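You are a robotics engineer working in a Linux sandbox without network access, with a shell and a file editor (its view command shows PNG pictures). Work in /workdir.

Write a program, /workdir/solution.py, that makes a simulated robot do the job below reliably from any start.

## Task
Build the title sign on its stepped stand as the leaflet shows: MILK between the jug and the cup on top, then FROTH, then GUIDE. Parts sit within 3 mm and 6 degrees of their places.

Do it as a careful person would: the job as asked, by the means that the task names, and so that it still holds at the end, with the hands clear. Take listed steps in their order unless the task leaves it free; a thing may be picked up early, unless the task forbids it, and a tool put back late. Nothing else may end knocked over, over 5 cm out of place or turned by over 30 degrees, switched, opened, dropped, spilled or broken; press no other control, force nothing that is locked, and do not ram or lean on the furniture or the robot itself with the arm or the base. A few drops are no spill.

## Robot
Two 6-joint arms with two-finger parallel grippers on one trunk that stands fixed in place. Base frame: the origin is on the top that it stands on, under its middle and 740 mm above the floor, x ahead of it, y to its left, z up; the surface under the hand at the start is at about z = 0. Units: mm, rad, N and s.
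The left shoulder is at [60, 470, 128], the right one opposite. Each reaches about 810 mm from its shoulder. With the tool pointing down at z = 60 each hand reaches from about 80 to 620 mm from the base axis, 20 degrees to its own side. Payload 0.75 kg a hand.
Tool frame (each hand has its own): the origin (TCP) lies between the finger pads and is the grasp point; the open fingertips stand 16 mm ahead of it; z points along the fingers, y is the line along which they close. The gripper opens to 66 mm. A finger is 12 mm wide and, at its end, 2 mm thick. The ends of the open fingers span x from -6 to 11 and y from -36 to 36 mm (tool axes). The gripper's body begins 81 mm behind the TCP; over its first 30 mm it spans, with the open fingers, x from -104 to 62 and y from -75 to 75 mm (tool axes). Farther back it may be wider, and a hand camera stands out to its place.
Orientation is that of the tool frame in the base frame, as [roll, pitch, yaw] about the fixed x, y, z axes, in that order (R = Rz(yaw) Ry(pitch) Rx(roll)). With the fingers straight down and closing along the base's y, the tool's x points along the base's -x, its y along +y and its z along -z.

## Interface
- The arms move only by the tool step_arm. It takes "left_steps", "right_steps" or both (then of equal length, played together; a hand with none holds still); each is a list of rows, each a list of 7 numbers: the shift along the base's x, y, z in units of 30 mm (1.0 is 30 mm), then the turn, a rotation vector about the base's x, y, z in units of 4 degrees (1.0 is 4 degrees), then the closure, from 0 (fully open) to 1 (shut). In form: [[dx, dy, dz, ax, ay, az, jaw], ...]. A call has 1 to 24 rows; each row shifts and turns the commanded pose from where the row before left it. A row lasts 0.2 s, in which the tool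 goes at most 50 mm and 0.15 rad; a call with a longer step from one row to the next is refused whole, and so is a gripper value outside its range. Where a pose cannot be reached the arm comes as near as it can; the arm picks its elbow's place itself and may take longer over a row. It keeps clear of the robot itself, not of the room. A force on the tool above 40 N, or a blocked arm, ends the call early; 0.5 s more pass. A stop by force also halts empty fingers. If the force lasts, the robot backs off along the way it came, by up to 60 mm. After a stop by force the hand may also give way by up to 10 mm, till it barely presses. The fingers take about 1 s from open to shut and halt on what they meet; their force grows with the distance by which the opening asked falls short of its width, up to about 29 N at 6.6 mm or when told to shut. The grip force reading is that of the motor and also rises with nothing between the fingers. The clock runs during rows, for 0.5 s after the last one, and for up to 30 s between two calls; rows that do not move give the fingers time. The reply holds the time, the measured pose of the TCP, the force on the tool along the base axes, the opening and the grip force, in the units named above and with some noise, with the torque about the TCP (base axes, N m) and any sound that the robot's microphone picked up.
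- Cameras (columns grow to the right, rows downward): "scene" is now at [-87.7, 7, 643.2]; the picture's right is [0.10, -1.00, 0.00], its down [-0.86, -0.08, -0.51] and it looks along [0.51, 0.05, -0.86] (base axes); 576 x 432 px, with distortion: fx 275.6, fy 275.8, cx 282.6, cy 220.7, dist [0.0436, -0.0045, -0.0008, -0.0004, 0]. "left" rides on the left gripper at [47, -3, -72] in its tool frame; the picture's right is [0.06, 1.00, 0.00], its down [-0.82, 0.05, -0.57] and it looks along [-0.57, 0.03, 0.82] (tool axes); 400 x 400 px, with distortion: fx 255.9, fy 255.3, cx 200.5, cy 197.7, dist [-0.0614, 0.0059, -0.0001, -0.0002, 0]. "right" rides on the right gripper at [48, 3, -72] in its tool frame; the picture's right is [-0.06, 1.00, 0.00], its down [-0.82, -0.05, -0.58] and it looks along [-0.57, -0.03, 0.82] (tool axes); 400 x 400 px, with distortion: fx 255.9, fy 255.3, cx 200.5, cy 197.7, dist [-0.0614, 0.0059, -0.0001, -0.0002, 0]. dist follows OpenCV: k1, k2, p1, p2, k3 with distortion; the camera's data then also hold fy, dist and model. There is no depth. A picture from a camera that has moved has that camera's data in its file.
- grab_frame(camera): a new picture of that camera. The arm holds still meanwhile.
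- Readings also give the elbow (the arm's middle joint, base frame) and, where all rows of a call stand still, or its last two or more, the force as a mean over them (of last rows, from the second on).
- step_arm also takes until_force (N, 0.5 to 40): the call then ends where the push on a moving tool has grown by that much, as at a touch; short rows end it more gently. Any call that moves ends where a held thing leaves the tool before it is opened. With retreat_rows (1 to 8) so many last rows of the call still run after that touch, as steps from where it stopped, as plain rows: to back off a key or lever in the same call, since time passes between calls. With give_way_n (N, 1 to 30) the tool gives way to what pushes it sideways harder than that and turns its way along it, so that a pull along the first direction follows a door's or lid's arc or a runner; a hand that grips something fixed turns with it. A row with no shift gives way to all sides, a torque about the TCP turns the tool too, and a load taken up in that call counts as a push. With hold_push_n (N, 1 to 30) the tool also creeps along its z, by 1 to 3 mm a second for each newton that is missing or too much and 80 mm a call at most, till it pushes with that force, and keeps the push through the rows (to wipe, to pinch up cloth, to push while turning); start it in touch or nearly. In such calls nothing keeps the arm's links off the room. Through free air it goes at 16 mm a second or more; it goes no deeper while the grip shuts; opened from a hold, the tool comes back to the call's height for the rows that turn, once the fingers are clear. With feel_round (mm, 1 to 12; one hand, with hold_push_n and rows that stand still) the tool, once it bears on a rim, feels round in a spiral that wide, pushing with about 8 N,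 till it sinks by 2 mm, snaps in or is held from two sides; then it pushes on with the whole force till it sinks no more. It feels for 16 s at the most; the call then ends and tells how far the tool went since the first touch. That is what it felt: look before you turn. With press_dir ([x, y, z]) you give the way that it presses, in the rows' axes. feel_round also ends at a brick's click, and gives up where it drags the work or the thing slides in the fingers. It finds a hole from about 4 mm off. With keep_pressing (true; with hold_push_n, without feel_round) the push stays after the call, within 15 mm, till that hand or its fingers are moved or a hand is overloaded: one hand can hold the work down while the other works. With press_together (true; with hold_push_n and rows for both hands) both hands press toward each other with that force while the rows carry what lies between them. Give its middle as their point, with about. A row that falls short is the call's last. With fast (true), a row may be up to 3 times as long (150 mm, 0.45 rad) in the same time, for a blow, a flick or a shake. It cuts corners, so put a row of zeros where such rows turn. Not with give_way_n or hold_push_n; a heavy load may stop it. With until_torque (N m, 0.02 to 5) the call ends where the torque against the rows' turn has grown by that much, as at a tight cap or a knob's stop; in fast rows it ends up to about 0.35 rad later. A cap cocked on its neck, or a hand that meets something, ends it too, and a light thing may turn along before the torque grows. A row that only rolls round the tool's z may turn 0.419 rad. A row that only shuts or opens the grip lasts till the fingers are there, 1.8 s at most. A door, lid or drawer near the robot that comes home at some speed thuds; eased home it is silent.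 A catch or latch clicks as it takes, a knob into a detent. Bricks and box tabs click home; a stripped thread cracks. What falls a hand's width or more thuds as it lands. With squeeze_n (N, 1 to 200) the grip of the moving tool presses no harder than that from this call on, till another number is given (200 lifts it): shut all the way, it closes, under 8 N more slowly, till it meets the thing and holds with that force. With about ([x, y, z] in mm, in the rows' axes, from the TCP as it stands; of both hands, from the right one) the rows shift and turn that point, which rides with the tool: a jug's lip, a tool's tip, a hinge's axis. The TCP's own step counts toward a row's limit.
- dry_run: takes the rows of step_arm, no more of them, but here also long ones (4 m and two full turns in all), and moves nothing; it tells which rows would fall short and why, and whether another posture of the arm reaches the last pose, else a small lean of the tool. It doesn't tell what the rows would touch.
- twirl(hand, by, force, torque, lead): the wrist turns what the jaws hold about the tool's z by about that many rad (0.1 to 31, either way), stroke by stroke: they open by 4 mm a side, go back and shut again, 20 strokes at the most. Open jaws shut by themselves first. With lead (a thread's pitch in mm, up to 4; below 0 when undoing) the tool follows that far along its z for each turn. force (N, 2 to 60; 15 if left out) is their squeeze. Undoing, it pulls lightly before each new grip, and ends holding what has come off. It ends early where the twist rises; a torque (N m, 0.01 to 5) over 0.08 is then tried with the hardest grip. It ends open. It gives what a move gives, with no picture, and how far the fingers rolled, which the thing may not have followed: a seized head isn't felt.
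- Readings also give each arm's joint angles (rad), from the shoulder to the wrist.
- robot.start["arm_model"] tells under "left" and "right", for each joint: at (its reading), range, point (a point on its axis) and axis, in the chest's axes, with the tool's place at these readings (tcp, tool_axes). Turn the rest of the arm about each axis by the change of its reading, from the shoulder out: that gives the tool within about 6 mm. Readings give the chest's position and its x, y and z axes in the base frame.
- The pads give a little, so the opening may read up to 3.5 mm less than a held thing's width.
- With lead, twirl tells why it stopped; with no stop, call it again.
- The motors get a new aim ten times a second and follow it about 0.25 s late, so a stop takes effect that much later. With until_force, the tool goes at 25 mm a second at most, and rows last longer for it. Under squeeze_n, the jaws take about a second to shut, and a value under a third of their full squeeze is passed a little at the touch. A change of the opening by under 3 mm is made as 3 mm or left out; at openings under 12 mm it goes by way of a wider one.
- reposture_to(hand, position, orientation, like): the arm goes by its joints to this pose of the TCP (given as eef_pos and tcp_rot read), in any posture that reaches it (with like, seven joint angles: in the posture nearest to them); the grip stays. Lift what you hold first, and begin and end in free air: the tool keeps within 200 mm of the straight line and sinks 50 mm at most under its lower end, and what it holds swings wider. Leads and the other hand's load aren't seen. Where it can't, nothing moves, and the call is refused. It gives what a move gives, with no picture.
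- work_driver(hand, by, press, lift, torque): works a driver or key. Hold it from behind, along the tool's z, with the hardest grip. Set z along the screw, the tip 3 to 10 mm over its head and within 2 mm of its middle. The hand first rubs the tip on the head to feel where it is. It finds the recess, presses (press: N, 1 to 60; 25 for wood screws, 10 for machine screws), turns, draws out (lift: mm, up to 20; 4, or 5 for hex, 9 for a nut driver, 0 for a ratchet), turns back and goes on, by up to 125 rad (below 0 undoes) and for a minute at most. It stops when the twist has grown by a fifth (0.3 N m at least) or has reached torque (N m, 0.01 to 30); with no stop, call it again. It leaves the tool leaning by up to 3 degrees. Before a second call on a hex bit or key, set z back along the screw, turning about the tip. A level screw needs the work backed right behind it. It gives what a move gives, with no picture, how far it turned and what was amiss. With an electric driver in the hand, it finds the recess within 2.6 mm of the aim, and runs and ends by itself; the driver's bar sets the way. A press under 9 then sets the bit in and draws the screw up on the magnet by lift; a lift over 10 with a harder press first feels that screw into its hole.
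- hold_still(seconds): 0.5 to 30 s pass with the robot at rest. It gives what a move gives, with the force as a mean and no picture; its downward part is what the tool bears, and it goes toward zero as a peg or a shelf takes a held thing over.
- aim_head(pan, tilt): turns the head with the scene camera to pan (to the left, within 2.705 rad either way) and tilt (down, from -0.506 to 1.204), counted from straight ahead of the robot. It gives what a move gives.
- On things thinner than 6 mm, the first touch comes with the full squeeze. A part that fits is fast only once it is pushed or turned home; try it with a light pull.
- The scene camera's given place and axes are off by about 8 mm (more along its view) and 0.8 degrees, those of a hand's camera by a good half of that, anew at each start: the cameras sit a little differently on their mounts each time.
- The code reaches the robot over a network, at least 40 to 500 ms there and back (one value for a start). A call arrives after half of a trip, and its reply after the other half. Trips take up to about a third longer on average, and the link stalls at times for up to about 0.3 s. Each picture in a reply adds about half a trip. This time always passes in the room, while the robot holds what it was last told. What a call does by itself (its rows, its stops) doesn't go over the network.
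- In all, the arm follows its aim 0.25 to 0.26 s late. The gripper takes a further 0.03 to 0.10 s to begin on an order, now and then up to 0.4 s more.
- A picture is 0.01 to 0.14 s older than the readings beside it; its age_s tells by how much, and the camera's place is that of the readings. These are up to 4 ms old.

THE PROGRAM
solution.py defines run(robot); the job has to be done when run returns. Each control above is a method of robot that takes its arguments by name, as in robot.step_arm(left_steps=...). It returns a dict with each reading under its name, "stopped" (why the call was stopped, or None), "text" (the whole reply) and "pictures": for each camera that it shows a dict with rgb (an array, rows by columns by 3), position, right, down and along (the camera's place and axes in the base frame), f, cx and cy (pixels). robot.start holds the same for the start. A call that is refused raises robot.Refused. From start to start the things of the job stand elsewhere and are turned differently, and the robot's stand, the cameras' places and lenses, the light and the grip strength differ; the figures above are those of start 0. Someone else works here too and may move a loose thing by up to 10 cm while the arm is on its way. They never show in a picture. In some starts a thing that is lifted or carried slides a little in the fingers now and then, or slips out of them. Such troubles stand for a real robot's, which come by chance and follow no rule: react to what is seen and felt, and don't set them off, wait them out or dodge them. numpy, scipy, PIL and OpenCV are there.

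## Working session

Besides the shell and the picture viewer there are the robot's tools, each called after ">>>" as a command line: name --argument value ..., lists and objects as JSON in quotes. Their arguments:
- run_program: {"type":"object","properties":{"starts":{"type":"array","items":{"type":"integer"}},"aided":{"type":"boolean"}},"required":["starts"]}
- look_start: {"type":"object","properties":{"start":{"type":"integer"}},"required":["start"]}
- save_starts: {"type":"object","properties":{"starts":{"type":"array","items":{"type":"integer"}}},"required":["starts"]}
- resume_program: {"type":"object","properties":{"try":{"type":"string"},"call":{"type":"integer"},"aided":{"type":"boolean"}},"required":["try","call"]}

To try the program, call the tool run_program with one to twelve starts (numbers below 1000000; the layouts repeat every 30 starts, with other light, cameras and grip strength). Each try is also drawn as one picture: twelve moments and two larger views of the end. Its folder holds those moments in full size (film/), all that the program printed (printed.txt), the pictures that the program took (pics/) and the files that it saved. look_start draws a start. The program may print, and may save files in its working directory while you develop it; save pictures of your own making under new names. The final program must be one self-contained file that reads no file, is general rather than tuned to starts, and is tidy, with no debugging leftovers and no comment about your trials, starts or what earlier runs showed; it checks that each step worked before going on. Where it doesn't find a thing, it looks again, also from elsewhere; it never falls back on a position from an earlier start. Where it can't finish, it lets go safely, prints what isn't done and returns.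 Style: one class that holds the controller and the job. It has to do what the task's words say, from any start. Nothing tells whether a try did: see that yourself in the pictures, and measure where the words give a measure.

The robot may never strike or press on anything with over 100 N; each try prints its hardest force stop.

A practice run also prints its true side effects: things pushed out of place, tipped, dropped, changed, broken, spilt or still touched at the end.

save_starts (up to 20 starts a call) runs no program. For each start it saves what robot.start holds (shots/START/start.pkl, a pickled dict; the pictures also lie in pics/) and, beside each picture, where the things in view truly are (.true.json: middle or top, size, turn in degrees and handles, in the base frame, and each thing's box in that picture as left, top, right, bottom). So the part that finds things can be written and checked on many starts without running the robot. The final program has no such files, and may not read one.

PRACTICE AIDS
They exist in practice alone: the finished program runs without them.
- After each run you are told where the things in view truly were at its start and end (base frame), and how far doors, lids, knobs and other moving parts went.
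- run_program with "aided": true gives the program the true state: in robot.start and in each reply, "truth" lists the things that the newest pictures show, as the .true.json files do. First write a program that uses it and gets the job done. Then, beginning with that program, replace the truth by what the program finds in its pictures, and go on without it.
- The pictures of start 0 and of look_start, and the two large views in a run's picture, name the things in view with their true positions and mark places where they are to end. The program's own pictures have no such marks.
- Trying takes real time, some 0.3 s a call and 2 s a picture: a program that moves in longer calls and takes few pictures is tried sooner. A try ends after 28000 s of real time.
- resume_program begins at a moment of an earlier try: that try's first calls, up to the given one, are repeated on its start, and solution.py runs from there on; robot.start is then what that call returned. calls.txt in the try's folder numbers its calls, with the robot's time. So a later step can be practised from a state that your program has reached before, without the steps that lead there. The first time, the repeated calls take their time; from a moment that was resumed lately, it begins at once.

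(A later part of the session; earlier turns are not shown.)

```bash
cd /workdir && cat src/g_core.py
```

```text
# A step that could not be done as planned; the job looks again and goes on.
Setback = RuntimeError
# Scores above which a thing counts as seen, and as still there.
SEEN, FAINT = 0.5, 0.38
CREEP = (0.3, 0.3, 0.12), (0.04, 0.04, 0.1)


class SignBuilder:
    """Holds the map of the table, drives both arms and does the job."""

    def __init__(self, robot):
        self.robot = robot
        self.covariance = np.zeros((0, 0))
        self.things = []
        self.obstacles = robot_parts()
        self.clutter = np.zeros((len(GRID_X), len(GRID_Y)))
        self.placed, self.hints, self.bad_spots, self.failures = {}, [], [], Counter()
        self.mishap = False
        self.arms = [self.make_arm(name) for name in SIDES]
        self.head = Record(errors=np.zeros(6), tally=0, state=self.new_state(spread(np.eye(4), (6, 6, 10), 0.7)))

    def make_arm(self, name):
        start = self.robot.start
        arm = Record(name=name, side=SIDES[name], errors=np.zeros(len(ARM_DOUBT)),
                     state=self.new_state(np.diag(ARM_DOUBT ** 2)), local=np.eye(4), trim=np.zeros(6),
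                     lead=np.zeros(6), held=None, hold=None, grip=None, parked=False, pressed=False,
                     unsure=False, strayed=False, tally=0)
        self.read(arm, start)
        arm.command = arm.joints + 0.8 * joint_lag(arm.side, arm.joints)[0]
        arm.aim, arm.opening = arm.joints, arm.width
        view = make_view(start['pictures'][name])
        arm.mount = camera_mount(view, inv(chain(arm.side, arm.joints)[0]) @ view.pose, arm.width)
        return arm

    # ------------------------------------------------------------ the map

    def new_state(self, covariance):
        """Adds unknowns to the joint estimate; returns their indices."""
        count = len(self.covariance)
        self.covariance = np.pad(self.covariance, (0, len(covariance)))
        self.covariance[count:, count:] = covariance
        return np.arange(count, len(self.covariance))

    def put_on_map(self, thing, pose, place, angle, parent=None):
        """Notes where a thing is, give or take `place` mm and `angle` degrees."""
        self.carry(thing, pose)
        thing.pose, thing.parent = pose, parent
        if thing.state is None:
            thing.state = self.new_state(np.eye(6))
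        self.covariance[thing.state] = self.covariance[:, thing.state] = 0
        self.loosen(thing, place, angle)
        if not among(thing, self.things):
            self.things.append(thing)
        return thing

    def take_off_map(self, thing):
        gone = self.family(thing)
        self.things = [other for other in self.things if not among(other, gone)]
        self.placed = {seat: part for seat, part in self.placed.items() if not among(part, gone)}

    def loosen(self, thing, place, angle):
        """Allows for a slide and a turn; single numbers mean on a level."""
        level_axes = np.isscalar(place)
        self.covariance[np.ix_(thing.state, thing.state)] += spread(
            np.eye(4) if level_axes else thing.pose, (place, place, 0.05) if level_axes else place,
            (0.02, 0.02, angle) if level_axes else angle)

    def family(self, thing):
        return [other for other in self.things if among(thing, ancestry(other))]

    def carry(self, thing, pose):
        """Moves a thing on the map, with all that rides on it."""
        motion = pose @ inv(thing.pose)
        for member in self.family(thing):
            member.pose = motion @ member.pose

    def all_of(self, *kinds):
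        return [thing for thing in self.things if thing.kind in kinds]

    @property
    def stand(self):
        return self.all_of('stand')[0]

    def missing(self, kinds):
        """Those of the job's things of these kinds that are not on the map."""
        return [kind for kind in kinds for _ in range(INVENTORY[kind] - len(self.all_of(kind)))]

    def refine(self, view, things, lead=None, guesses=(), needed=0.4):
        """Fits things to a picture; if they match, updates the map and the calibration.

        Guesses for the pose of `lead` (a thing or the view) are tried as well.
        """
        movers = [view]
        for thing in things:
            movers += [link for link in ancestry(thing) if not among(link, movers)]
        links = np.zeros((6 * len(movers), len(self.covariance)))
        links[:6, view.state] = view.rates
        for number, thing in enumerate(movers[1:], 1):
            links[6 * number:6 * number + 6, thing.state] = np.eye(6)
        prior = links @ self.covariance @ links.T
        prior[:6, :6] += view.jitter
        blockers = self.things + view.riders
        saved = [(item, item.pose) for item in [view] + blockers]

        def trial(subjects, reaches, start):
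            nudges, posterior = fit(view, subjects, blockers, movers, prior, reaches, start)
            scores, counts = agreement(view, subjects, blockers)
            for item, pose in saved:
                item.pose = pose
            surprise = nudges @ np.linalg.solve(prior, nudges)
            return Record(nudges=nudges, posterior=posterior, scores=scores, surprise=surprise,
                          score=scores @ counts / (counts.sum() + 5),
                          evidence=(scores - 0.3) @ counts - surprise / 4)

        trials = [trial(things, reaches, None) for reaches in ((3, 2, 2), (8, 5, 3, 2))]
        for guess in guesses:
            start = np.concatenate([gap(guess, lead.pose) * (mover is lead) for mover in movers])
            trials.append(trial(things, (6, 4, 3, 2), start))
        best = max(trials, key=lambda result: result.evidence)
        matching = [thing for thing, score in zip(things, best.scores) if score > 0.3]
        if 0 < len(matching) < len(things):
            best = trial(matching, (3, 2), best.nudges)
        if best.score < needed or best.surprise > 80 + 5 * len(movers):
            return False
        gain = self.covariance @ links.T @ inv(prior)
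        self.covariance -= gain @ (prior - best.posterior) @ gain.T
        self.covariance = (self.covariance + self.covariance.T) / 2
        change = gain @ best.nudges
        for thing in sorted(self.things, key=lambda t: -len(list(ancestry(t)))):
            self.carry(thing, nudge(thing.pose, change[thing.state]))
        for body in self.arms + [self.head]:
            body.errors = body.errors + change[body.state]
        seen_from = nudge(view.pose, best.nudges[:6])
        for rider in view.riders:
            rider.pose = seen_from @ inv(view.pose) @ rider.pose
        view.pose = seen_from
        if view.arm is not None:
            view.arm.local = np.eye(4)
            view.arm.local = view.pose @ inv(self.tool(view.arm) @ view.arm.mount)
        return True

    # ------------------------------------------------------------ looking

    def snap(self, arm):
        """A picture from a hand's camera, posed by the calibrated readings."""
        view = make_view(self.robot.grab_frame(camera=arm.name)['pictures'][arm.name])
        self.covariance[arm.state, arm.state] += (0.01 * ARM_DOUBT) ** 2
        arm.local = np.eye(4)
        view.pose = self.tool(arm) @ arm.mount
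        view.arm, view.state, view.riders = arm, arm.state, []
        view.rates = error_rates(arm.side, arm.joints + arm.errors[:6], view.pose[:3, 3])
        view.jitter = spread(view.pose, 0.6, 0.2)
        mask_fingers(view, arm.mount, arm.width + bool(arm.held))
        learn_table_tint(arm, view)
        if arm.held:
            arm.held.pose, arm.held.parent = self.tool(arm) @ arm.hold, view
            view.riders.append(arm.held)
        return view

    def head_view(self, pan, tilt):
        self.robot.aim_head(pan=pan, tilt=tilt)
        view = make_view(self.robot.grab_frame(camera='scene')['pictures']['scene'])
        view.pose = view.pose @ nudge(np.eye(4), self.head.errors)
        view.arm, view.state, view.riders = None, self.head.state, []
        view.rates, view.jitter = np.kron(np.eye(2), view.pose[:3, :3]), spread(view.pose, 1.5, 0.15)
        for arm in self.arms:
            for outline in arm_outlines(arm.side, arm.joints):
                mask_hull(view, outline)
        learn_table_tint(self.head, view)
        self.absorb(view)
        return view

    def look(self, arm):
        """Takes a picture with a hand's camera and brings the map up to date."""
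        view = self.snap(arm)
        self.absorb(view)
        if arm.held and not arm.unsure and self.track_held(view) < 0.25:
            arm.unsure = True
            raise Setback('the part in the hand cannot be made out')
        return view

    def absorb(self, view):
        things = self.showing(view)
        if things:
            for thing in things:
                self.loosen(thing, *CREEP)
            doubt = view.rates @ self.covariance[np.ix_(view.state, view.state)] @ view.rates.T
            span = 3 * view.focal[0] * np.sqrt(np.trace(doubt[3:, 3:]) + np.trace(doubt[:3, :3]) / 250 ** 2)
            self.refine(view, things, view, camera_guesses(view, things, min(span, 40)) if span > 9 else ())

    def showing(self, view, least=12):
        """The things of which the view should show enough to judge them."""
        if not self.things:
            return []
        edges = visible_edges(view, self.things, self.things + view.riders)
        counts = np.bincount(edges.owner, minlength=len(self.things))
        return [thing for thing, count in zip(self.things, counts)
                if count >= least and (view.arm is None or thing.kind != 'leaflet')]

    def score(self, view, *things):
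        scores, counts = agreement(view, things, self.things + view.riders)
        return scores @ counts / (counts.sum() + 5)

    def confirm(self, view, thing):
        """Whether the view shows the thing where the map has it, or so near that it can be put right."""
        root = list(ancestry(thing))[-1]
        family = [root] + [member for member in self.family(root) if member is not root]
        judged = family if root.kind == 'stand' and thing.kind not in GLYPHS else [thing]
        if self.score(view, *judged) < SEEN + 0.1:
            others = [other for other in self.things + view.riders if not among(other, family)]
            swing = min(15, 900 / root.shape.radius)
            poses = [nudge(root.pose, np.r_[0, 0, 0, UP * yaw * DEG]) for yaw in steps(swing, swing / 5)]
            self.loosen(root, 4, swing / 3)
            self.refine(view, self.showing(view) or [thing], root,
                        pose_guesses(view, family, others, poses, level_slides(12, 1)))
        return not self.correct_by_slots(view, root) and self.score(view, *judged) > (SEEN if is_rail(root) else FAINT)

    def correct_by_slots(self, view, root):
        """Puts a rail or rack right that the map has whole slots off; tells whether it was."""
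        pitch = RACK_PITCH if root.kind == 'rack' else SLOT_PITCH * is_rail(root)
        poses, scores = [root.pose @ shift(x=count * pitch) for count in (0, 1, -1, 2, -2) if pitch], []
        for pose in poses:
            self.carry(root, pose)
            scores.append(self.score(view, *self.family(root)) + 0.06 * (not scores))
        if poses:
            self.carry(root, poses[np.argmax(scores)])
        return bool(poses) and np.argmax(scores) > 0

    def track_held(self, view):
        """Fits the held part, which may have slid down or swung between the pads; returns the score."""
        arm = view.arm
        part, tool = arm.held, view.pose @ inv(arm.mount)
        expected, pad, closing = tool @ arm.hold, tool @ frame(FINGERTIP - (0, 0, 4)), tool[:3, 1]
        lever = np.eye(6)
        lever[:3, 3:] = np.cross((expected - pad)[:3, 3], np.eye(3))
        doubt = lever @ spread(tool, (0.7, 0.5, 0.7), (1, 1.5, 1)) @ lever.T
        down, swing = -unit(UP - closing * closing[2]), 10 if arm.pressed else 3
        angles = np.outer((2, 4, 7, 10, 14, 18) if is_rail(part) else (4, 8, 12, 16, 20), (1, -1)).flat
        best = Record(evidence=-np.inf)
        for drop, angle in [*product((0, 2, 4, 6, 8, 10, 13, -3), [0]), *product((0, 4), angles)]:
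            part.pose = frame(drop * down) @ pad @ turn(y=angle) @ inv(pad) @ expected
            fit(view, [part], self.things + [part], [part], doubt, (3, 2, 2))
            (score,), (count,) = agreement(view, [part], self.things + [part])
            moved = gap(part.pose @ inv(expected) @ pad, pad)
            sunk, aside = moved[:3] @ down, moved[:3] @ np.cross(down, closing)
            oddness = norm([sunk / (5 if sunk > 0 else 1.5), aside / 1.5, moved[3:] @ closing / DEG / swing])
            evidence = (score - 0.15) * count - 3 * (oddness + bool(drop or angle))
            if evidence > best.evidence:
                best = Record(evidence=evidence, score=score * count / (count + 5), pose=part.pose)
        part.pose, arm.hold, arm.pressed = best.pose, inv(tool) @ best.pose, False
        return best.score

    def vantage(self, target, distance=190, azimuth=None, slope=50, arms=None, either_side=False, lowest=85):
        """An arm and a tool pose from which its camera sees the target, as nearly as asked as can be."""
        options, arms = [], arms or [arm for arm in self.arms if not arm.held]
        for arm, yaw, dip, range_ in product(arms, range(-180, 180, 15), (42, 50, 60, 70, 82),
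                                             (distance, distance + 60, distance + 140)):
            eye = target - range_ * (turn(z=yaw) @ turn(y=dip))[:3, 0]
            pose = frame(eye) @ turn(z=yaw) @ turn(y=105 + dip) @ frame(-arm.mount[:3, 3])
            joints = self.joints(arm, pose)
            if joints is None or joints[2] < 0.6:
                continue
            period = 180 if either_side else 360
            off = 0 if azimuth is None else abs((yaw - azimuth + period / 2) % period - period / 2)
            cost = (off / 25) ** 2 + ((dip - slope) / 18) ** 2 + (range_ - distance) / 50
            options.append((cost + 0.4 * np.abs(joints - arm.joints).sum(), arm, pose, eye, joints))
        probes = target + lattice((-8, 8), (-8, 8), (-8, 10))
        options.sort(key=lambda option: option[0])
        for most_hidden in (0, 4, 8):
            for _, arm, pose, eye, joints in options:
                covers = [t for t in self.things if clearance(target[None], [t]) > 8]
                if hidden(eye, probes, covers).sum() <= most_hidden and self.room(arm, joints).min() > 25 \
                        and self.swept(arm, joints)[:, 2].min() > lowest:
                    return arm, pose
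        raise Setback('no place to look from')

    def look_at(self, target, *wishes, **more_wishes):
        arm, pose = self.vantage(target, *wishes, **more_wishes)
        arm.opening = FULL_OPENING
        self.travel(arm, pose, 25)
        return self.look(arm)

    # ------------------------------------------------------------ moving

    def read(self, arm, reply):
        axes = Rotation.from_euler('xyz', reply[arm.name + '_tcp_rot']).as_matrix()
        joints = joints_for(arm.side, frame(reply[arm.name + '_eef_pos'], axes))
        coarse = np.delete(reply[arm.name + '_joint angles'], 2)
        arm.joints = joints if joints is not None and np.abs(joints - coarse).max() < 0.05 else coarse
        arm.width = reply[arm.name + '_grip_width']

    def tool(self, arm, joints=None):
        """Where the tool truly is at these readings (by default the present ones)."""
        base, hand = mountings(arm.side, arm.errors)
        joints = arm.joints if joints is None else joints
        return arm.local @ base @ chain(arm.side, joints + arm.errors[:6])[0] @ hand

    def joints(self, arm, pose):
        """The readings at which the tool truly has this pose; None if out of reach."""
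        base, hand = mountings(arm.side, arm.errors)
        joints = joints_for(arm.side, inv(arm.local @ base) @ pose @ inv(hand))
        if joints is None:
            return None
        joints = joints - arm.errors[:6]
        return joints if ((joints > JOINT_LOW) & (joints < JOINT_HIGH)).all() else None

    def rows(self, arm, commands):
        poses = [chain(arm.side, joints)[0] for joints in [arm.command] + commands]
        closure = float(np.clip(1 - arm.opening / FULL_OPENING, 0, 1))
        return [(gap(b, a) / np.repeat((30, 4 * DEG), 3)).tolist() + [closure]
                for a, b in zip(poses, poses[1:])]

    def send(self, arm, commands):
        """Plays joint commands, one a row, and watches for stops and for a lost part."""
        arm.parked = False
        for first in range(0, len(commands), 24):
            batch = commands[first:first + 24]
            reply = self.robot.step_arm(**{arm.name + '_steps': self.rows(arm, batch)})
            arm.command = batch[-1]
            for each in self.arms:
                self.read(each, reply)
            stop = reply['stopped'] or 'out of reach' in reply['text'] and 'out of reach'
            if stop:
                arm.command, arm.aim, arm.strayed = arm.joints, arm.joints, True
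            if arm.held and arm.width < EMPTY_OPENING:
                self.lose(arm.held, apply(self.tool(arm) @ arm.hold, arm.held.shape.middle))
                arm.held = None
                raise Setback('the part slipped out of the fingers')
            if stop:
                raise Setback('the arm was stopped: ' + stop)

    def follow(self, arm, path, pace=45.0, free=True):
        """Goes through joint waypoints at `pace` mm a row, allowing for sag and friction.

        In free air, what the arm still misses by is learned as a trim for the next short move.
        """
        commands, before, last = [arm.command], arm.joints, arm.joints if free else arm.aim
        if np.abs(path[-1] - before).sum() > 0.8:
            arm.trim = np.zeros(6)
        for joints in path:
            (sag, band), way = joint_lag(arm.side, joints), joints - last
            lead = np.where(np.abs(way) > 1.5e-3, np.sign(way), arm.lead)
            if pace < 20 and (lead != arm.lead).any():
                commands.append(commands[-1] + band * (lead - arm.lead))
            start, end = commands[-1], joints + sag + arm.trim + band * lead
            samples = [chain(arm.side, q)[0]
                       for q in np.linspace(start, end, 2 + int(np.abs(end - start).sum() * 3))]
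            strides = np.max([apart(a, b) for a, b in zip(samples, samples[1:])], 0) * (len(samples) - 1)
            count = int(max(strides[0] / pace, strides[1] / (pace / 6))) + 1
            commands += list(np.linspace(start, end, count + 1)[1:])
            last, arm.lead = joints, lead
        arm.aim, arm.pressed = last, arm.pressed or not free
        self.send(arm, commands[1:] + [commands[-1]] * (pace > 20))
        if free:
            lag = arm.command - arm.joints - sag
            if np.abs(lag).max() > 3 * MOST_TRIM:
                arm.strayed = True
                raise Setback('the arm fell short')
            moved = (np.abs(way) > 2e-3) & (np.abs(arm.joints - before) > 2e-3)
            trim = np.where(moved, lag - band * arm.lead, np.clip(arm.trim, lag - band, lag + band))
            arm.trim = trim.clip(-MOST_TRIM, MOST_TRIM)
            arm.lead = ((lag - arm.trim) / band).clip(-1, 1)

    def glide(self, arm, poses, pace=12.0, free=True):
        """Takes the tool through poses along straight lines."""
        path, last = [], self.tool(arm, None if free else arm.aim)
        for pose in poses:
            step = gap(pose, last)
            count = int(norm(step[:3]) / 25) + 1
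            path += [self.joints(arm, nudge(last, step * (k + 1) / count)) for k in range(count)]
            last = pose
        if any(joints is None for joints in path):
            raise Setback('out of reach')
        self.follow(arm, path, pace, free)

    def settle(self, arm, pose, tolerance, point=FINGERTIP, tries=4):
        """Brings a point of the tool to rest within `tolerance`, and twice that in height."""
        before = np.zeros(3)
        for attempt in range(tries + 1):
            miss = apply(self.tool(arm), point) - apply(pose, point)
            if norm(before) > 6 and miss @ before > 0.75 * before @ before:
                raise Setback('something is in the way of the hand')
            if attempt == tries or norm(miss * (1, 1, 0.5)) < tolerance and apart(self.tool(arm), pose)[1] < 1:
                return miss
            self.glide(arm, [pose])
            before = miss

    def set_jaws(self, arm, opening):
        arm.opening = opening
        self.send(arm, [arm.command])

    def swept(self, arm, joints):
        """Points on the hand, the forearm and what the hand holds."""
        tool, (_, _, pivots) = self.tool(arm, joints), chain(arm.side, joints)
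        points = [apply(tool, hand_points(max(arm.width, arm.opening))),
                  np.linspace(pivots[2], pivots[4], 8) - (0, 0, 40)]
        if arm.held:
            points.append(apply(tool @ arm.hold, box_points(arm.held.shape.low, arm.held.shape.high, 12)))
        return np.vstack(points)

    def space(self, points, but=()):
        """How far the points keep from the things on the map, and from the table and its clutter."""
        things = [thing for thing in self.things + self.obstacles if not among(thing, but)]
        return np.array([clearance(points, things), (points[:, 2] - 0.7 * cell_values(self.clutter, points)).min()])

    def room(self, arm, joints):
        return self.space(self.swept(arm, joints))

    def raised(self, arm, joints, height, pull=0):
        """The posture with the tool higher up and drawn in, leaning toward the shoulder if it must."""
        pose = self.tool(arm, joints)
        inward = unit((shoulder(arm.side) - pose[:3, 3]) * (1, 1, 0))
        for lean in range(0, 44, 2):
            step = np.r_[inward * (pull + 6 * max(0, lean - 24)) + (0, 0, height),
                         np.cross((0, 0, 1), inward) * lean * DEG]
            found = self.joints(arm, nudge(pose, step))
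            if found is not None and found[2] > min(0.6, joints[2]):
                return found
        return None

    def rise(self, arm, height):
        above = self.raised(arm, arm.joints, height) if height and arm.joints[2] > 0.3 else None
        if above is not None:
            self.follow(arm, [above], 12)

    def reposture(self, arm, pull=0):
        """Lifts the tool and draws it in by the joints, which also renews the commanded pose."""
        joints = self.raised(arm, arm.joints, 30, pull)
        if joints is None:
            raise Setback('the arm cannot be drawn up')
        pose = chain(arm.side, joints)[0]
        self.read(arm, self.robot.reposture_to(
            hand=arm.name, position=pose[:3, 3].tolist(), like=np.insert(joints, 2, 0).tolist(),
            orientation=Rotation.from_matrix(pose[:3, :3]).as_euler('xyz').tolist()))
        arm.command, arm.aim, arm.trim = joints, arm.joints, np.zeros(6)
        arm.strayed = arm.parked = False

    def route(self, arm, goal):
        """Joint waypoints to the goal that keep clear of everything on the map."""
        start, best = arm.joints, Record(lack=np.inf, danger=np.inf)
        rooms = np.array([self.room(arm, joints) for joints in (start, goal)])
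        ends = np.array([self.tool(arm, joints)[:3, 3] for joints in (start, goal)])
        hanging = ends[0, 2] - self.swept(arm, start)[:, 2].min()
        floor = 80 + hanging if norm(ends[0] - ends[1]) > 100 else 0
        for pull, rise in product((0, 80, -60, 160), (0, 25, 50, 90, 140, 200)):
            top = max(*ends[:, 2], floor) + rise
            path = [self.raised(arm, joints, top - end[2], pull) for joints, end in zip((start, goal), ends)]
            if any(joints is None for joints in path):
                continue
            path, lack, danger = [start] + path + [goal], 0.0, 0.0
            samples = [np.linspace(a, b, 2 + int(np.abs(b - a) @ (22, 20, 20, 10, 10, 6)))[1:]
                       for a, b in zip(path, path[1:])]
            for joints in np.vstack(samples):
                away, room = norm(self.tool(arm, joints)[:3, 3] - ends, axis=1), self.room(arm, joints)
                wanted = (rooms - 3 + 0.25 * away[:, None]).min(0).clip(None, 25)
                wanted[1] = min(wanted[1], *rooms[away < 250, 1] - 3, 25)
                lack, danger = max(lack, *wanted - room), max(danger, *np.minimum(wanted - 4, 8) - room)
                if (danger, lack) > (best.danger, best.lack):
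                    break
            if (danger, lack) < (best.danger, best.lack):
                best = Record(lack=lack, danger=danger, path=path[1:])
            if lack == 0:
                break
        if best.danger > 5:
            raise Setback('no clear way')
        return best.path

    def travel(self, arm, pose, pace=45.0, make_way=True):
        """Takes the tool to a pose in free air, the other arm first making way."""
        if make_way:
            self.park(*[other for other in self.arms if other is not arm])
        if arm.joints[2] < 0.42:
            # Along a line, the elbow of a nearly straight arm could flip.
            self.reposture(arm, 60)
        elif arm.strayed:
            self.reposture(arm)
        arm.local = np.eye(4)
        goal = self.joints(arm, pose)
        if goal is None:
            raise Setback('out of reach')
        path = self.route(arm, goal)
        path = [b for a, b in zip([arm.joints] + path, path) if np.abs(b - a).max() > 0.01] or [goal]
        self.follow(arm, path, pace)

    def park(self, *arms):
        for arm in arms:
            if not arm.parked:
                self.travel(arm, shift(230, 470 * arm.side, 300) @ DOWN, make_way=False)
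                arm.parked = True
```

```bash
cd /workdir && cat src/h_survey.py src/f_plan.py
```

```text
    # ------------------------------------------------------------ surveying

    def locate(self, view, kind):
        """Looks for a stand, rack or rail in a head view; returns the best match and its score."""
        paint, *size = FOOTPRINTS[kind]
        mask = paint_masks(view)[paint] & ~silhouettes(view, self.things)
        doubt, best = spread(np.eye(4), (8, 8, 0.3), (0.05, 0.05, 3)), (0.0, None)
        yaws = lattice(steps(9, 1.5), steps(90 * (kind == 'stand'), 90)).sum(1)
        for pose in footprint_matches(view, mask, *size, 12):
            if not within_reach(pose[:3, 3]) or kind == 'stand' and norm(pose[:2, 3]) > STAND_REACH:
                continue
            results = []
            for rival in ('rail5', 'rail6') if paint == 'tan' else (kind,):
                thing = make_thing(rival, pose)
                guesses = pose_guesses(view, [thing], self.things, [pose @ turn(z=yaw) for yaw in yaws],
                                       level_slides(40, 2.5), 3)
                results.append(best_fit(view, thing, self.things, guesses, doubt)[1:] + (rival,))
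            score, pose, winner = max(results, key=lambda result: result[0])
            if winner == kind and score > best[0]:
                best = score, pose
            if best[0] > 0.6:
                break
        return best

    def locate_leaflet(self, view):
        leaflet = make_thing('leaflet', level(*self.stand.pose[:2, 3] + (140, 0), 0, -90))
        guesses = pose_guesses(view, [leaflet], self.things, [leaflet.pose @ turn(z=a) for a in steps(16, 2)],
                               level_slides(130, 5))
        return best_fit(view, leaflet, self.things, guesses, spread(np.eye(4), (10, 10, 1), (0.05, 0.05, 3)))[1:]

    def update_fixtures(self, view):
        """Adds the large things that a head view shows, and follows those that were moved."""
        for thing in self.showing(view, 60):
            before = self.score(view, thing)
            if thing.kind in FOOTPRINTS and thing.parent is None and before < SEEN + 0.2 * is_rail(thing):
                everything = self.things
                self.things = [t for t in everything if not among(thing, ancestry(t))]
                score, pose = self.locate(view, thing.kind)
                self.things = everything
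                if score > max(LEAST_MATCH[thing.kind], before + 0.12):
                    pose = min((pose, pose @ turn(z=180)), key=lambda p: apart(p, thing.pose)[1])
                    self.put_on_map(thing, pose, 10, 3)
                    self.absorb(view)
                elif is_rail(thing) and before < 0.33:
                    self.take_off_map(thing)
        for kind in self.missing(LEAST_MATCH):
            if kind != 'stand' and self.missing(['stand']):
                break
            score, pose = self.locate_leaflet(view) if kind == 'leaflet' else self.locate(view, kind)
            if score > LEAST_MATCH[kind]:
                self.put_on_map(make_thing(kind, pose), pose, (25, 25, 0.1), (0.03, 0.03, 3))
                self.absorb(view)

    def head_survey(self):
        """Looks over the table with the head, the arms out of the way; it aims anew while a large thing is missing."""
        self.park(*self.arms)
        views, aside = [], (0, 0.25, -0.25)[self.failures['survey'] % 3]
        for pan, tilt in HEAD_AIMS:
            views.append(self.head_view(pan + aside, tilt))
            self.update_fixtures(views[-1])
        self.failures['survey'] = self.failures['survey'] + 1 if self.missing(LEAST_MATCH) else 0
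        if self.missing(('stand', 'leaflet')):
            self.things = []
            raise Setback('the stand and its leaflet are not both in sight')
        self.update_clutter(views)
        return views

    def find_rails(self):
        """Surveys the table; a rail that was lost may lie on something, or on its side."""
        known, views = list(self.things), self.head_survey()
        for kind in self.missing(('rail6', 'rail5')):
            _, score, pose = max((fallen_rail(view, kind, self.things) for view in views), key=lambda match: match[0])
            if score > SEEN:
                self.put_on_map(make_thing(kind, pose), pose, (10, 10, 10), (10, 3, 3))
        for rail in [rail for rail in self.all_of('rail5', 'rail6') if not among(rail, known)]:
            for aside in (-50, 50):
                view = self.look_at(middle(rail), 240, heading(rail.pose) + 90 + aside, 60, either_side=True)
                if not self.confirm(view, rail) or self.score(view, rail) < SEEN + 0.15:
                    others = [thing for thing in self.things if thing is not rail]
                    self.put_on_map(rail, rail_in_depth(view, rail, others, views[0]), (3, 3, 3), (3, 1, 1))
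                    self.absorb(view)
            if self.score(view, rail) < SEEN:
                self.take_off_map(rail)

    def update_clutter(self, views):
        heights = []
        for view in views:
            known = silhouettes(view, self.things, 5) | (view.mask > 0)
            heights.append(clutter_heights(view, known))
        self.clutter = np.max(heights, 0)
        self.clutter[norm(lattice(GRID_X, GRID_Y), axis=1).reshape(self.clutter.shape) < 70] = 0
        # Glass and thin things don't show, so the hands stay high out beyond the shoulders.
        self.clutter[np.ix_(GRID_X > 150, np.abs(GRID_Y) > 500)] += 260
        self.clutter = self.clutter.clip(0, 300)
        self.obstacles = robot_parts() + [back_wall(self.all_of('leaflet')[0])]

    def calibrate(self, arm):
        """Looks at the stand from two sides, which tells how the arm's readings are off."""
        for aside in (-25, -80, -55):
            view = self.look_at(apply(self.stand.pose, (-50 * arm.side, -10, 60)), 250,
                                heading(self.stand.pose) + 90 + aside * arm.side, 55, [arm])
            if aside != -25 and self.score(view, self.stand) > SEEN - 0.06:
                return
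        raise Setback('the %s hand cannot make out the stand' % arm.name)

    def read_rack(self, view, rack):
        """Tells which of the missing pieces stand in a rack's free places."""
        kinds = self.missing(GLYPHS)
        seats = [rack.pose @ shift(x, y, RACK_HEIGHT) for x, y in RACK_SEATS]
        seats = [seat for seat in seats if all(apart(seat, t.pose)[0] > 15 for t in self.things)]
        evidence, fits, slides, found = np.zeros((len(seats), len(kinds))), {}, [], []
        for (i, seat), kind in product(enumerate(seats), set(kinds)):
            piece, turns = make_thing(kind, seat), (0,) if kind in SYMMETRIC else (0, 180)
            guesses = pose_guesses(view, [piece], self.things, [seat @ turn(z=yaw) for yaw in turns],
                                   level_slides(10, 1))
            fits[i, kind] = best_fit(view, piece, self.things, guesses, spread(seat, *IN_RACK))
            evidence[i, [k == kind for k in kinds]] = max(fits[i, kind][0], 0)
        for i, k in zip(*linear_sum_assignment(evidence, maximize=True)):
            _, score, pose = fits[i, kinds[k]]
            if score > SEEN and evidence[i, k] > 0.85 * evidence[i].max():
                seat = seats[i] @ turn(z=180 * (apart(pose, seats[i])[1] > 90))
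                found.append(self.put_on_map(make_thing(kinds[k], seat), seat, *IN_RACK, rack))
                slides.append((pose - seat)[:3, 3])
        if found:
            self.loosen(rack, 2, 1)
            self.refine(view, self.showing(view), rack, [frame(np.median(slides, 0)) @ rack.pose])
        for piece in found:
            if self.score(view, piece) < SEEN - 0.05:
                self.take_off_map(piece)

    def identify(self, view, lead):
        """What the patch of colour near a lead could be: missing pieces and poses, the likeliest first."""
        near = [s for s in sightings(view, self.things) if s.paint == lead.paint and norm(s.place - lead.place) < 90]
        if lead.merit > 1.4:
            near.append(Record(place=lead.place, pixel=project(view, lead.place)[0], merit=0))
        sighting, found = max(near, key=lambda s: s.merit - norm(s.place - lead.place) / 60, default=None), []
        for free in (False, True) if sighting else ():
            if free and (not self.mishap or found and found[0].score > 0.65):
                break
            for kind in set(self.missing(PAINTED[lead.paint])):
                piece = make_thing(kind, np.eye(4))
                for guess in (tumbled_guesses(view, piece, self.things, sighting.place) if free
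                              else resting_guesses(view, piece, self.things, sighting.pixel)):
                    evidence, score, pose = best_fit(view, piece, self.things, [guess],
                                                     free_doubt(view, guess) if free else LOOSE)
                    if all(max(apart(pose, other.pose)) > 5 or other.kind != kind for other in found):
                        found.append(Record(evidence=evidence, score=score, pose=pose, kind=kind, free=free, view=view))
            found.sort(key=lambda match: -match.evidence)
        return found[:8]

    def map_piece(self, matches, views):
        """Maps the piece that suits all views best, if it suits each of them."""
        best = Record(evidence=15, piece=None)
        for match in matches:
            piece = make_thing(match.kind, match.pose)
            evidence, scores = cross_fit(sorted(views, key=lambda view: view is not match.view), piece,
                                         self.things, match.free)
            evidence *= 0.85 if match.free else 1
            if evidence > best.evidence and scores.min() > FAINT and scores.max() > SEEN + 0.03:
                best = Record(evidence=evidence, piece=piece, doubt=((2, 2, 2), (3, 3, 3)) if match.free else (3, 4))
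        if best.piece:
            self.put_on_map(best.piece, best.piece.pose, *best.doubt)
            self.absorb(views[-1])
        return best.piece

    def inspect(self, lead):
        """Looks at a lead from high up and, if it may be a piece, from near by; returns the views."""
        views = [self.look_at(lead.place, 250, slope=65, lowest=165)]
        matches = self.identify(views[0], lead)
        for aside in (45, -45):
            if not matches or matches[0].score < 0.4:
                break
            best = max(matches, key=lambda match: match.evidence)
            lead = Record(paint=lead.paint, place=apply(best.pose, PIECE_CENTRE), merit=0)
            distance, lowest = (170, 85) if best.score > 0.55 else (230, 140)
            azimuth = np.arctan2(*(lead.place - views[0].pose[:3, 3])[1::-1]) / DEG + aside
            views.append(self.look_at(lead.place, distance, azimuth, 55, lowest=lowest))
            matches += self.identify(views[-1], lead)
            if self.map_piece(matches, [views[0], views[-1]]):
                break
        return views

    def find_pieces(self):
        """Maps the missing pieces: in the racks, where the head sees them, or behind things."""
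        for aside in (0, 20):
            for rack in self.all_of('rack'):
                if len(self.missing(PAINTED['white'])) > aside / 20:
                    view = self.look_at(middle(rack) + (0, 0, 25), 200, heading(rack.pose) + 90 + aside)
                    self.read_rack(view, rack)
                    if aside and self.score(view, *self.family(rack)) < 0.3:
                        self.take_off_map(rack)
        views, leads, tried, self.hints = self.head_survey(), self.hints, [], []
        unseen = np.array([p for p in lattice(GRID_X[::6], GRID_Y[::6], [25])
                           if within_reach(p) and abs(p[1]) < 560
                           and clearance(p[None], self.things + self.obstacles) > 5])
        unseen = unseen[cell_values(self.clutter, unseen) < 60]
        for _ in range(20):
            if not self.missing(GLYPHS):
                break
            for view in views:
                leads += sightings(view, self.things)
                in_view = in_sight(view, *project(view, unseen), 15)
                unseen = unseen[~in_view | hidden(view.pose[:3, 3], unseen, self.things)]
            leads = [lead for lead in leads if self.missing(PAINTED[lead.paint])
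                     and clearance(lead.place[None], self.obstacles) > -20
                     and all(norm(lead.place - old.place) > 35 or lead.paint != old.paint for old in tried)
                     and all(norm((lead.place - middle(t))[:2]) > (10 if self.mishap else 25)
                             for t in self.all_of(*PAINTED[lead.paint]))]
            leads.sort(key=lambda lead: norm(lead.place - middle(self.stand)) / 500 - lead.merit)
            views = []
            try:
                if leads and (leads[0].merit - norm(leads[0].place - middle(self.stand)) / 500 > 0.3
                              or not len(unseen)):
                    tried.append(leads[0])
                    views = self.inspect(leads[0])
                elif len(unseen):
                    crowd = (norm(unseen[:, None] - unseen, axis=2) < 90).sum(1).clip(0, 12)
                    spot = unseen[(norm(unseen - middle(self.stand), axis=1) - 15 * crowd).argmin()]
                    unseen = unseen[norm(unseen - spot, axis=1) > 30]
                    views = [self.look_at(spot, 280, slope=65, lowest=180)]
                else:
                    break
            except Setback as setback:
                print('While searching:', setback)
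        if tried:
            self.head_survey()

# ---------------------------------------------------------------- grips

OPEN_TO_TAKE, OPEN_TO_LEAVE = 16, 8
UNUSUAL, REGRIP_COST = 12, 12


def is_rail(thing):
    return thing.kind.startswith('rail')


def face_grip(x, z, facing, lean):
    """The tool in a part's frame: fingertips at (x, z), camera and lean toward `facing` x."""
    return shift(x, 0, z) @ turn(z=90 + 90 * facing) @ turn(y=180 - lean) @ frame(-FINGERTIP)


def make_grip(pose, cost, width, facing=0, roll=0, play=OPEN_TO_TAKE, rough=False):
    """With a roll the hand comes in aslant, and the part tips to meet the pads as they shut."""
    pivot = shift(z=24 if width == THICK else 8)
    entry = pivot @ turn(x=roll) @ inv(pivot) @ pose
    return Record(pose=pose, entry=entry, width=width, facing=facing, play=min(play, FULL_OPENING - width),
                  rough=rough, cost=cost + roll ** 2 / 14 + (OPEN_TO_TAKE - play) * 1.5)


def face_grips(kind):
    """Grips on a piece's two faces, with the pads well on the material."""
    glyph = SHAPES[kind].prisms[0]
    pad = lattice(steps(4, 2) + FINGERTIP[0], [0], FINGERTIP[2] - np.array([0.5, 2, 4, 6, 9]))
    grips = []
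    for facing, lean in product((1, -1), (-45, -20, -10, 0, 10, 20, 30, 38, 50, 62)):
        options = []
        for x, depth in product(steps(12, 2), (7, 10, 13, 16, 19, 22)):
            pose = face_grip(x, glyph.high[1] - depth, facing, lean)
            bare = [1 - inside(glyph, apply(pose, pad)[:, [0, 2]] + (0, slide)).mean() for slide in (0, 5, 10)]
            cost = np.dot(bare, (8, 2, 1)) + abs(x - 4 * facing) / 10 + abs(depth - 19) / 6
            options.append((cost + (lean / 25) ** 2 - min(lean, 0) / 5 + UNUSUAL * (lean > 45), x, depth, pose))
        chosen = []
        for cost, x, depth, pose in sorted(options, key=lambda item: item[0]):
            if len(chosen) < 4 and all(np.hypot(x - a, depth - b) > 7 for a, b in chosen):
                grips += [make_grip(pose, cost, THICK, facing, roll)
                          for roll in ((0,) if chosen else (0, 7, -7, 14, -14))]
                chosen.append((x, depth))
        cost, _, _, pose = min((option for option in options if option[2] == 7), key=lambda item: item[0])
        grips += [make_grip(pose, cost, THICK, facing, roll, OPEN_TO_LEAVE) for roll in (0, 7, -7)]
    return grips


def edge_grips(kind):
    """Grips across a piece's width or height, from all round, where two edges stand opposite."""
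    points, grips = SHAPES[kind].points, []
    for axes in (np.eye(4), turn(y=90)):
        across, _, along = apply(inv(axes), points).T
        chosen = []
        for spot in np.r_[FOOT / 2, np.arange(along.max() - 4, along.min() + 3, -1)]:
            near, wide = (across[np.abs(along - spot) < reach] for reach in (2, 5))
            if np.ptp(wide) > np.ptp(near) + 0.6 or any(abs(spot - other) < 14 for other in chosen):
                continue
            chosen.append(spot)
            width = np.ptp(near)
            for lean, way in product(range(-180, 180, 15), (90, -90)):
                place = near.min() + width / 2, -2.5 * np.sin(lean * DEG) ** 3, spot - 2.5 * np.cos(lean * DEG)
                pose = axes @ frame(place) @ turn(x=-lean) @ turn(z=way) @ DOWN @ frame(-FINGERTIP)
                x, y, back = (apply(inv(pose), points) - FINGERTIP).T * [[1], [1], [-1]]
                if np.abs(y[(back > -2) & (np.abs(x) < 7 + 0.37 * back)]).max() < width / 2 + 1:
                    cost = UNUSUAL + 2 * (len(chosen) > 1) + abs(width - 34) / 4
                    grips += [make_grip(pose, cost, width, play=play) for play in (OPEN_TO_TAKE, OPEN_TO_LEAVE)]
    return grips


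def rough_grips(part, fine):
    """Grips that only enclose a piece as it now rests; it turns to suit the pads as they shut."""
    centre, grips = shift(z=part.shape.high[2] / 2), []
    step, depths = (5, (1, -4, -7)) if fine else (10, (4, -5))
    for yaw, roll, lean in product(range(0, 360, step), steps(30, min(step, 7.5)), steps(50, step)):
        axes = frame(axes=part.pose[:3, :3].T) @ turn(z=yaw) @ turn(x=roll) @ turn(y=lean) @ DOWN
        askew = (np.arccos(np.abs(axes[:3, 1]).clip(0, 1)) / DEG / (22, 36, 22)).min()
        for depth in depths if askew < 1 else ():
            pose = centre @ axes @ shift(z=depth) @ frame(-FINGERTIP)
            x, y, z = (apply(inv(pose), part.shape.points) - FINGERTIP).T
            between, well_between = (y[(z < ahead) & (np.abs(x) < beside - 0.37 * z)]
                                     for ahead, beside in ((2, 7), (-4, 3)))
            if z.min() < -8 and len(well_between) and np.ptp(between) < FULL_OPENING - OPEN_TO_LEAVE:
                # A pad that meets the piece only with its rim may slide off and knock it over.
                on_rims = np.ptp(between) - np.ptp(well_between)
                grips.append(make_grip(pose @ shift(y=(between.min() + between.max()) / 2),
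                                       2 * UNUSUAL + 10 * askew ** 2 - depth / 3 + 1.5 * on_rims, np.ptp(between),
                                       play=OPEN_TO_LEAVE, rough=True))
    return grips


@lru_cache(maxsize=None)
def grips_for(kind):
    if kind in GLYPHS:
        return face_grips(kind) + edge_grips(kind)
    return [make_grip(face_grip(facing * offset, 5 + 2 * (play < OPEN_TO_TAKE), facing, lean),
                      (offset / 30) ** 2 + (lean / 22) ** 2, 28, facing, roll, play)
            for facing, offset, lean in product((1, -1), (-60, -20, 0, 20, 40, 60, 90), (0, 10, 20, 30, 40))
            for roll, play in ((0, OPEN_TO_TAKE), (0, OPEN_TO_LEAVE), (12, OPEN_TO_LEAVE), (-12, OPEN_TO_LEAVE))]


def stands_up(grip):
    """Whether the grip is on the foot's ends and suits both a lying and a standing piece."""
    return grip.cost < UNUSUAL + 1 and not grip.facing and abs(grip.pose[2, 2] + 0.7) < 0.1


def rests_of(part):
    return (np.eye(4),) if is_rail(part) else RESTS


def approach(grip, pose):
    """The side from which the hand comes to a part at this pose, and to which it leaves."""
    _, closing, fingers = (pose @ grip.pose)[:3, :3].T
    return unit(UP - closing * closing[2]) if grip.facing else -fingers


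# A seat is a row and a slot in it; the slot None stands for the row's rail.
# The leaflet's steps are the rails, then the rows from the top down.
LEAFLET_STEPS = [[(row, None) for row in (2, 1, 0)]] + [
    [(row, slot) for slot in sorted(range(len(kinds)), key=lambda i: abs(slot_x(i, len(kinds))))]
    for row, kinds in enumerate(ROWS)]
SEATS = sum(LEAFLET_STEPS, [])


def kind_for(seat):
    row, slot = seat
    return 'rail%d' % len(ROWS[row]) if slot is None else ROWS[row][slot]


def tipped(facing, angle):
    """A piece tipped about the front corner of its tab on the `facing` side."""
    corner = shift(9 * facing, -4, -TAB)
    return corner @ turn(x=angle, y=facing * angle) @ inv(corner)


def circle(radius):
    return [(radius * np.cos(angle), radius * np.sin(angle)) for angle in np.arange(9) * np.pi / 4]
```

```bash
cd /workdir && ls runs/032_start248 | head -20; ls runs/032_start248 | wc -l; cat devpart.py; cat dd.py
```

```text
calls.txt
d000.jpg
d001.jpg
d002.jpg
d003.jpg
d004.jpg
d005.jpg
d006.jpg
d007.jpg
d008.jpg
d009.jpg
d010.jpg
d011.jpg
d012.jpg
d013.jpg
d014.jpg
d015.jpg
d016.jpg
d017.jpg
d018.jpg
764

# ======================= development only
import os, json, pickle, time, io, sys, traceback
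np.set_printoptions(precision=2,suppress=True,linewidth=220)
def draw(view,things,scale=2,blockers=None):
    im=cv2.resize(view.rgb[:,:,::-1].copy(),None,fx=scale,fy=scale,interpolation=cv2.INTER_CUBIC)
    if things:
        e=visible_edges(view,things,blockers or things)
        for p,o in zip(e.pixels,e.owner):
            cv2.circle(im,tuple(int(x) for x in np.round(((p+.5)*scale-.5)*4)),3,(255,0,255) if things[o].parent is view else (0,0,255),-1,cv2.LINE_AA,2)
    return np.ascontiguousarray(im[::-1,::-1]) if view.size[0]==400 else im
def grid(ims,cols,out='/workdir/tmp/a.png'):
    ims=list(ims)
    while len(ims)%cols: ims.append(ims[0]*0)
    cv2.imwrite(out,np.vstack([np.hstack(ims[i:i+cols]) for i in range(0,len(ims),cols)]))
_mv=make_view
def make_view(p):
    v=_mv(p); v.rgb=np.ascontiguousarray(p['rgb']); return v
_gf=grips_for
def grips_for(k):
    gs=_gf(k)
    if not hasattr(gs[0],'key'):
        for i,g in enumerate(gs): g.key=(k,i)
    return gs
class P(pickle.Pickler):
    def persistent_id(s,o):
        if type(o) is Record:
            for k,v in SHAPES.items():
                if v is o: return ('shape',k)
            if hasattr(o,'facing'):
                if hasattr(o,'key') and o is grips_for(o.key[0])[o.key[1]]: return ('grip',)+o.key
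class U(pickle.Unpickler):
    def persistent_load(s,p): return SHAPES[p[1]] if p[0]=='shape' else grips_for(p[1])[min(p[2],len(grips_for(p[1]))-1)]
def fmt(T): return '(%.0f %.0f %.0f y%.0f t%.0f)'%(*T[:3,3],heading(T),np.arccos(np.clip(T[2,2],-1,1))/DEG)
def g6(a,b): g=gap(inv(b)@a,np.eye(4)); return np.r_[g[:3],g[3:]/DEG].round(1)
class Link:
    def __init__(s,robot): s.r=robot; s.start=robot.start; s.Refused=robot.Refused; s.calls=0; s.time=0
    def __getattr__(s,name):
        def call(**k):
            s.calls+=1; r=getattr(s.r,name)(**k); s.time=r.get('time',s.time)
            if r.get('stopped'): LOG('STOP call',s.calls,r['stopped'][:150])
            if name=='step_arm':
                for l in r['text'].split('\n'):
                    if not l.startswith(('left_','right_','chest','head','time','left joints allow','right joints allow')) and l.strip(): LOG('     TEXT',l[:250])
            return r
        return call
def LOG(*a):
    with open('log.txt','a') as f: print(*a,file=f)
class Dev(SignBuilder):
    n=0; pending=None
    def dump(s,name,*extra):
        d={k:v for k,v in s.__dict__.items() if k not in('robot','pending')}; d['clutter']=s.clutter.astype(np.uint16)
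        keep=[(v,v.image,v.edge_maps) for v in list(extra)+[a.held.parent for a in s.arms if a.held and a.held.parent] if hasattr(v,'image')]
        for v,_,_ in keep: v.image=v.edge_maps=None
        with open(name+'.pkl','wb') as f: P(f).dump((d,extra))
        for v,a,b in keep: v.image=a; v.edge_maps=b
    @classmethod
    def load(c,path,robot=None):
        s=c.__new__(c); d,extra=U(open(path,'rb')).load(); s.__dict__.update(d); s.robot=robot; s.clutter=s.clutter.astype(float)
        for v in extra:
            if hasattr(v,'rgb'):
                v.image=brightened(v.rgb)
                if not hasattr(v,'table_tint'): learn_table_tint(Record(tally=0),v)
        for b in s.arms+[s.head]: b.tally=getattr(b,'tally',0)
        s.mishap=getattr(s,'mishap',False); s.bad_spots=getattr(s,'bad_spots',[])
        for a in s.arms: a.trim=getattr(a,'trim',np.zeros(6)); a.pressed=getattr(a,'pressed',False); a.unsure=getattr(a,'unsure',False); a.strayed=getattr(a,'strayed',False)
        return (s,*extra)
    def save(s,view,name=''):
        im=draw(view,s.things+view.riders); cv2.putText(im,'%d %s'%(view.n,name),(5,24),0,.8,(0,255,255),2)
        cv2.imwrite('d%03d.jpg'%view.n,im,[1,85])
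    def snap(s,arm):
        v=super().snap(arm); v.n=s.n; s.n+=1; s.dump('v%03d'%v.n,v); return v
    def absorb(s,v):
        first=not hasattr(v,'p0')
        if not hasattr(v,'n'): v.n=s.n; s.n+=1; s.dump('v%03d'%v.n,v)
        if first: v.p0=v.pose
        super().absorb(v); th=s.showing(v); name=[f.name for f in traceback.extract_stack() if f.name not in('absorb','look','look_at','head_view')][-1]
        if th:
            sc,c=agreement(v,th,s.things+v.riders)
            if first or v.arm: LOG('  view',v.n,v.arm.name[0] if v.arm else 'h',name,'c%d t%.0f'%(s.robot.calls,s.robot.time),'sc %.2f'%(sc@c/c.sum()),g6(v.pose,v.p0),'low:',*['%s %.2f/%d'%(t.kind,a,b) for t,a,b in zip(th,sc,c) if a<.5 and b>25])
        v.name=name; s.save(v,name)
    def track_held(s,v):
        h=v.arm.hold; sc=super().track_held(v); LOG('     held %.2f'%sc,g6(v.arm.hold,h)); s.save(v,getattr(v,'name','')); return sc
    def confirm(s,v,t):
        F=s.family(s.stand) if among(s.stand,ancestry(t)) and t.kind not in GLYPHS else [t]; a=s.score(v,*F); r=super().confirm(v,t); LOG('     confirm',t.kind,'%.2f -> %.2f'%(a,s.score(v,*F)),'own %.2f'%s.score(v,t)); s.save(v,'confirm '+t.kind); return r
    def identify(s,v,g):
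        r=super().identify(v,g); LOG('     identify',*['%s %.0f %.2f %s%s;'%(m.kind,m.evidence,m.score,fmt(m.pose),'F'*m.free) for m in r[:3]]); return r
    def inspect(s,lead):
        LOG(' inspect',lead.paint,lead.place.round(),'%.1f'%lead.merit); return super().inspect(lead)
    def put_on_map(s,t,pose,*a,**k):
        if t.state is None: LOG('     + %s %s'%(t.kind,fmt(pose)))
        return super().put_on_map(t,pose,*a,**k)
    def o6(s,arm,pose): g=gap(s.offset(arm,pose),np.eye(4)); return np.r_[g[:3],g[3:]/DEG].round(1)
    goal=seat=None
    def plan(s,seat):
        t0=time.process_time(); s.dump('plan%03d'%s.n); m=super().plan(seat); s.seat=seat
        if m is None: return LOG('PRINT Setback: noplan',kind_for(seat))
        g=m.start.grip
        LOG('PLAN c%d t%.0f'%(s.robot.calls,s.robot.time),seat,kind_for(seat),m.start.arm.name,'final' if m.final else 'spot '+fmt(m.goal),'cost %.1f f%d lean %.0f at'%(m.cost,g.facing,np.arccos(-g.entry[2,2])/DEG),apply(g.pose,FINGERTIP).round(),'cpu %.1f'%(time.process_time()-t0)); s.seat=seat; return m
    def settle(s,arm,pose,*a,**k):
        c=s.robot.calls; m=super().settle(arm,pose,*a,**k); LOG('     settle',m.round(1),s.robot.calls-c); return m
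    def glide(s,arm,poses,pace=12.,free=True):
        super().glide(arm,poses,pace,free)
        if not free and arm.held:
            G=min(s.seat_poses(s.seat),key=lambda p:apart(p,s.tool(arm)@arm.hold)[1]) if s.goal is None else s.goal
            a=gap(inv(G)@poses[-1]@arm.hold,np.eye(4)); LOG('     press%d'%len(poses),a[:3].round(1),'->',s.o6(arm,G))
    def set_jaws(s,arm,o):
        super().set_jaws(arm,o)
        if o==0: LOG('     shut',arm.width)
    def set_down(s,arm,pose):
        s.goal=pose
        try: super().set_down(arm,pose)
        finally: s.goal=None
    def judge(s,seat,views):
        r=super().judge(seat,views); G=min(s.seat_poses(seat),key=lambda p:apart(p,r.pose)[1])
        if len(views)==1 or not r.seated or r.score<.6: LOG('     misfit',kind_for(seat),'%.2f'%r.score,g6(r.pose,G),not r.seated)
        return r
    def take(s,arm,part,g):
        LOG('     take',part.kind,arm.name,fmt(part.pose),'w%.0f cost %.1f'%(g.width,g.cost),'ROUGH'*g.rough); return super().take(arm,part,g)
def print(*a,_p=print,**k):
    if 'file' not in k: LOG('PRINT',*a)
    if 'file' in k or not str(a[0]).startswith(('Setback','While')): _p(*a,**k)
"""dd.py cols size RUN:idx,idx ...  (prefix r = raw picture)"""
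import sys,cv2,glob
from harness import *
sz=int(sys.argv[2]); ims=[]
for a in sys.argv[3:]:
    r,idx=a.split(':'); run=glob.glob('/workdir/runs/'+r)[0]
    for i in idx.split(','):
        if i[0]=='r':
            s,v=Dev.load(f'{run}/v{int(i[1:]):03d}.pkl'); im=draw(v,[])
        else: im=cv2.imread(f'{run}/d{int(i):03d}.jpg')
        ims.append(cv2.resize(im,(sz,sz),interpolation=cv2.INTER_AREA))
grid(ims,int(sys.argv[1]))
```

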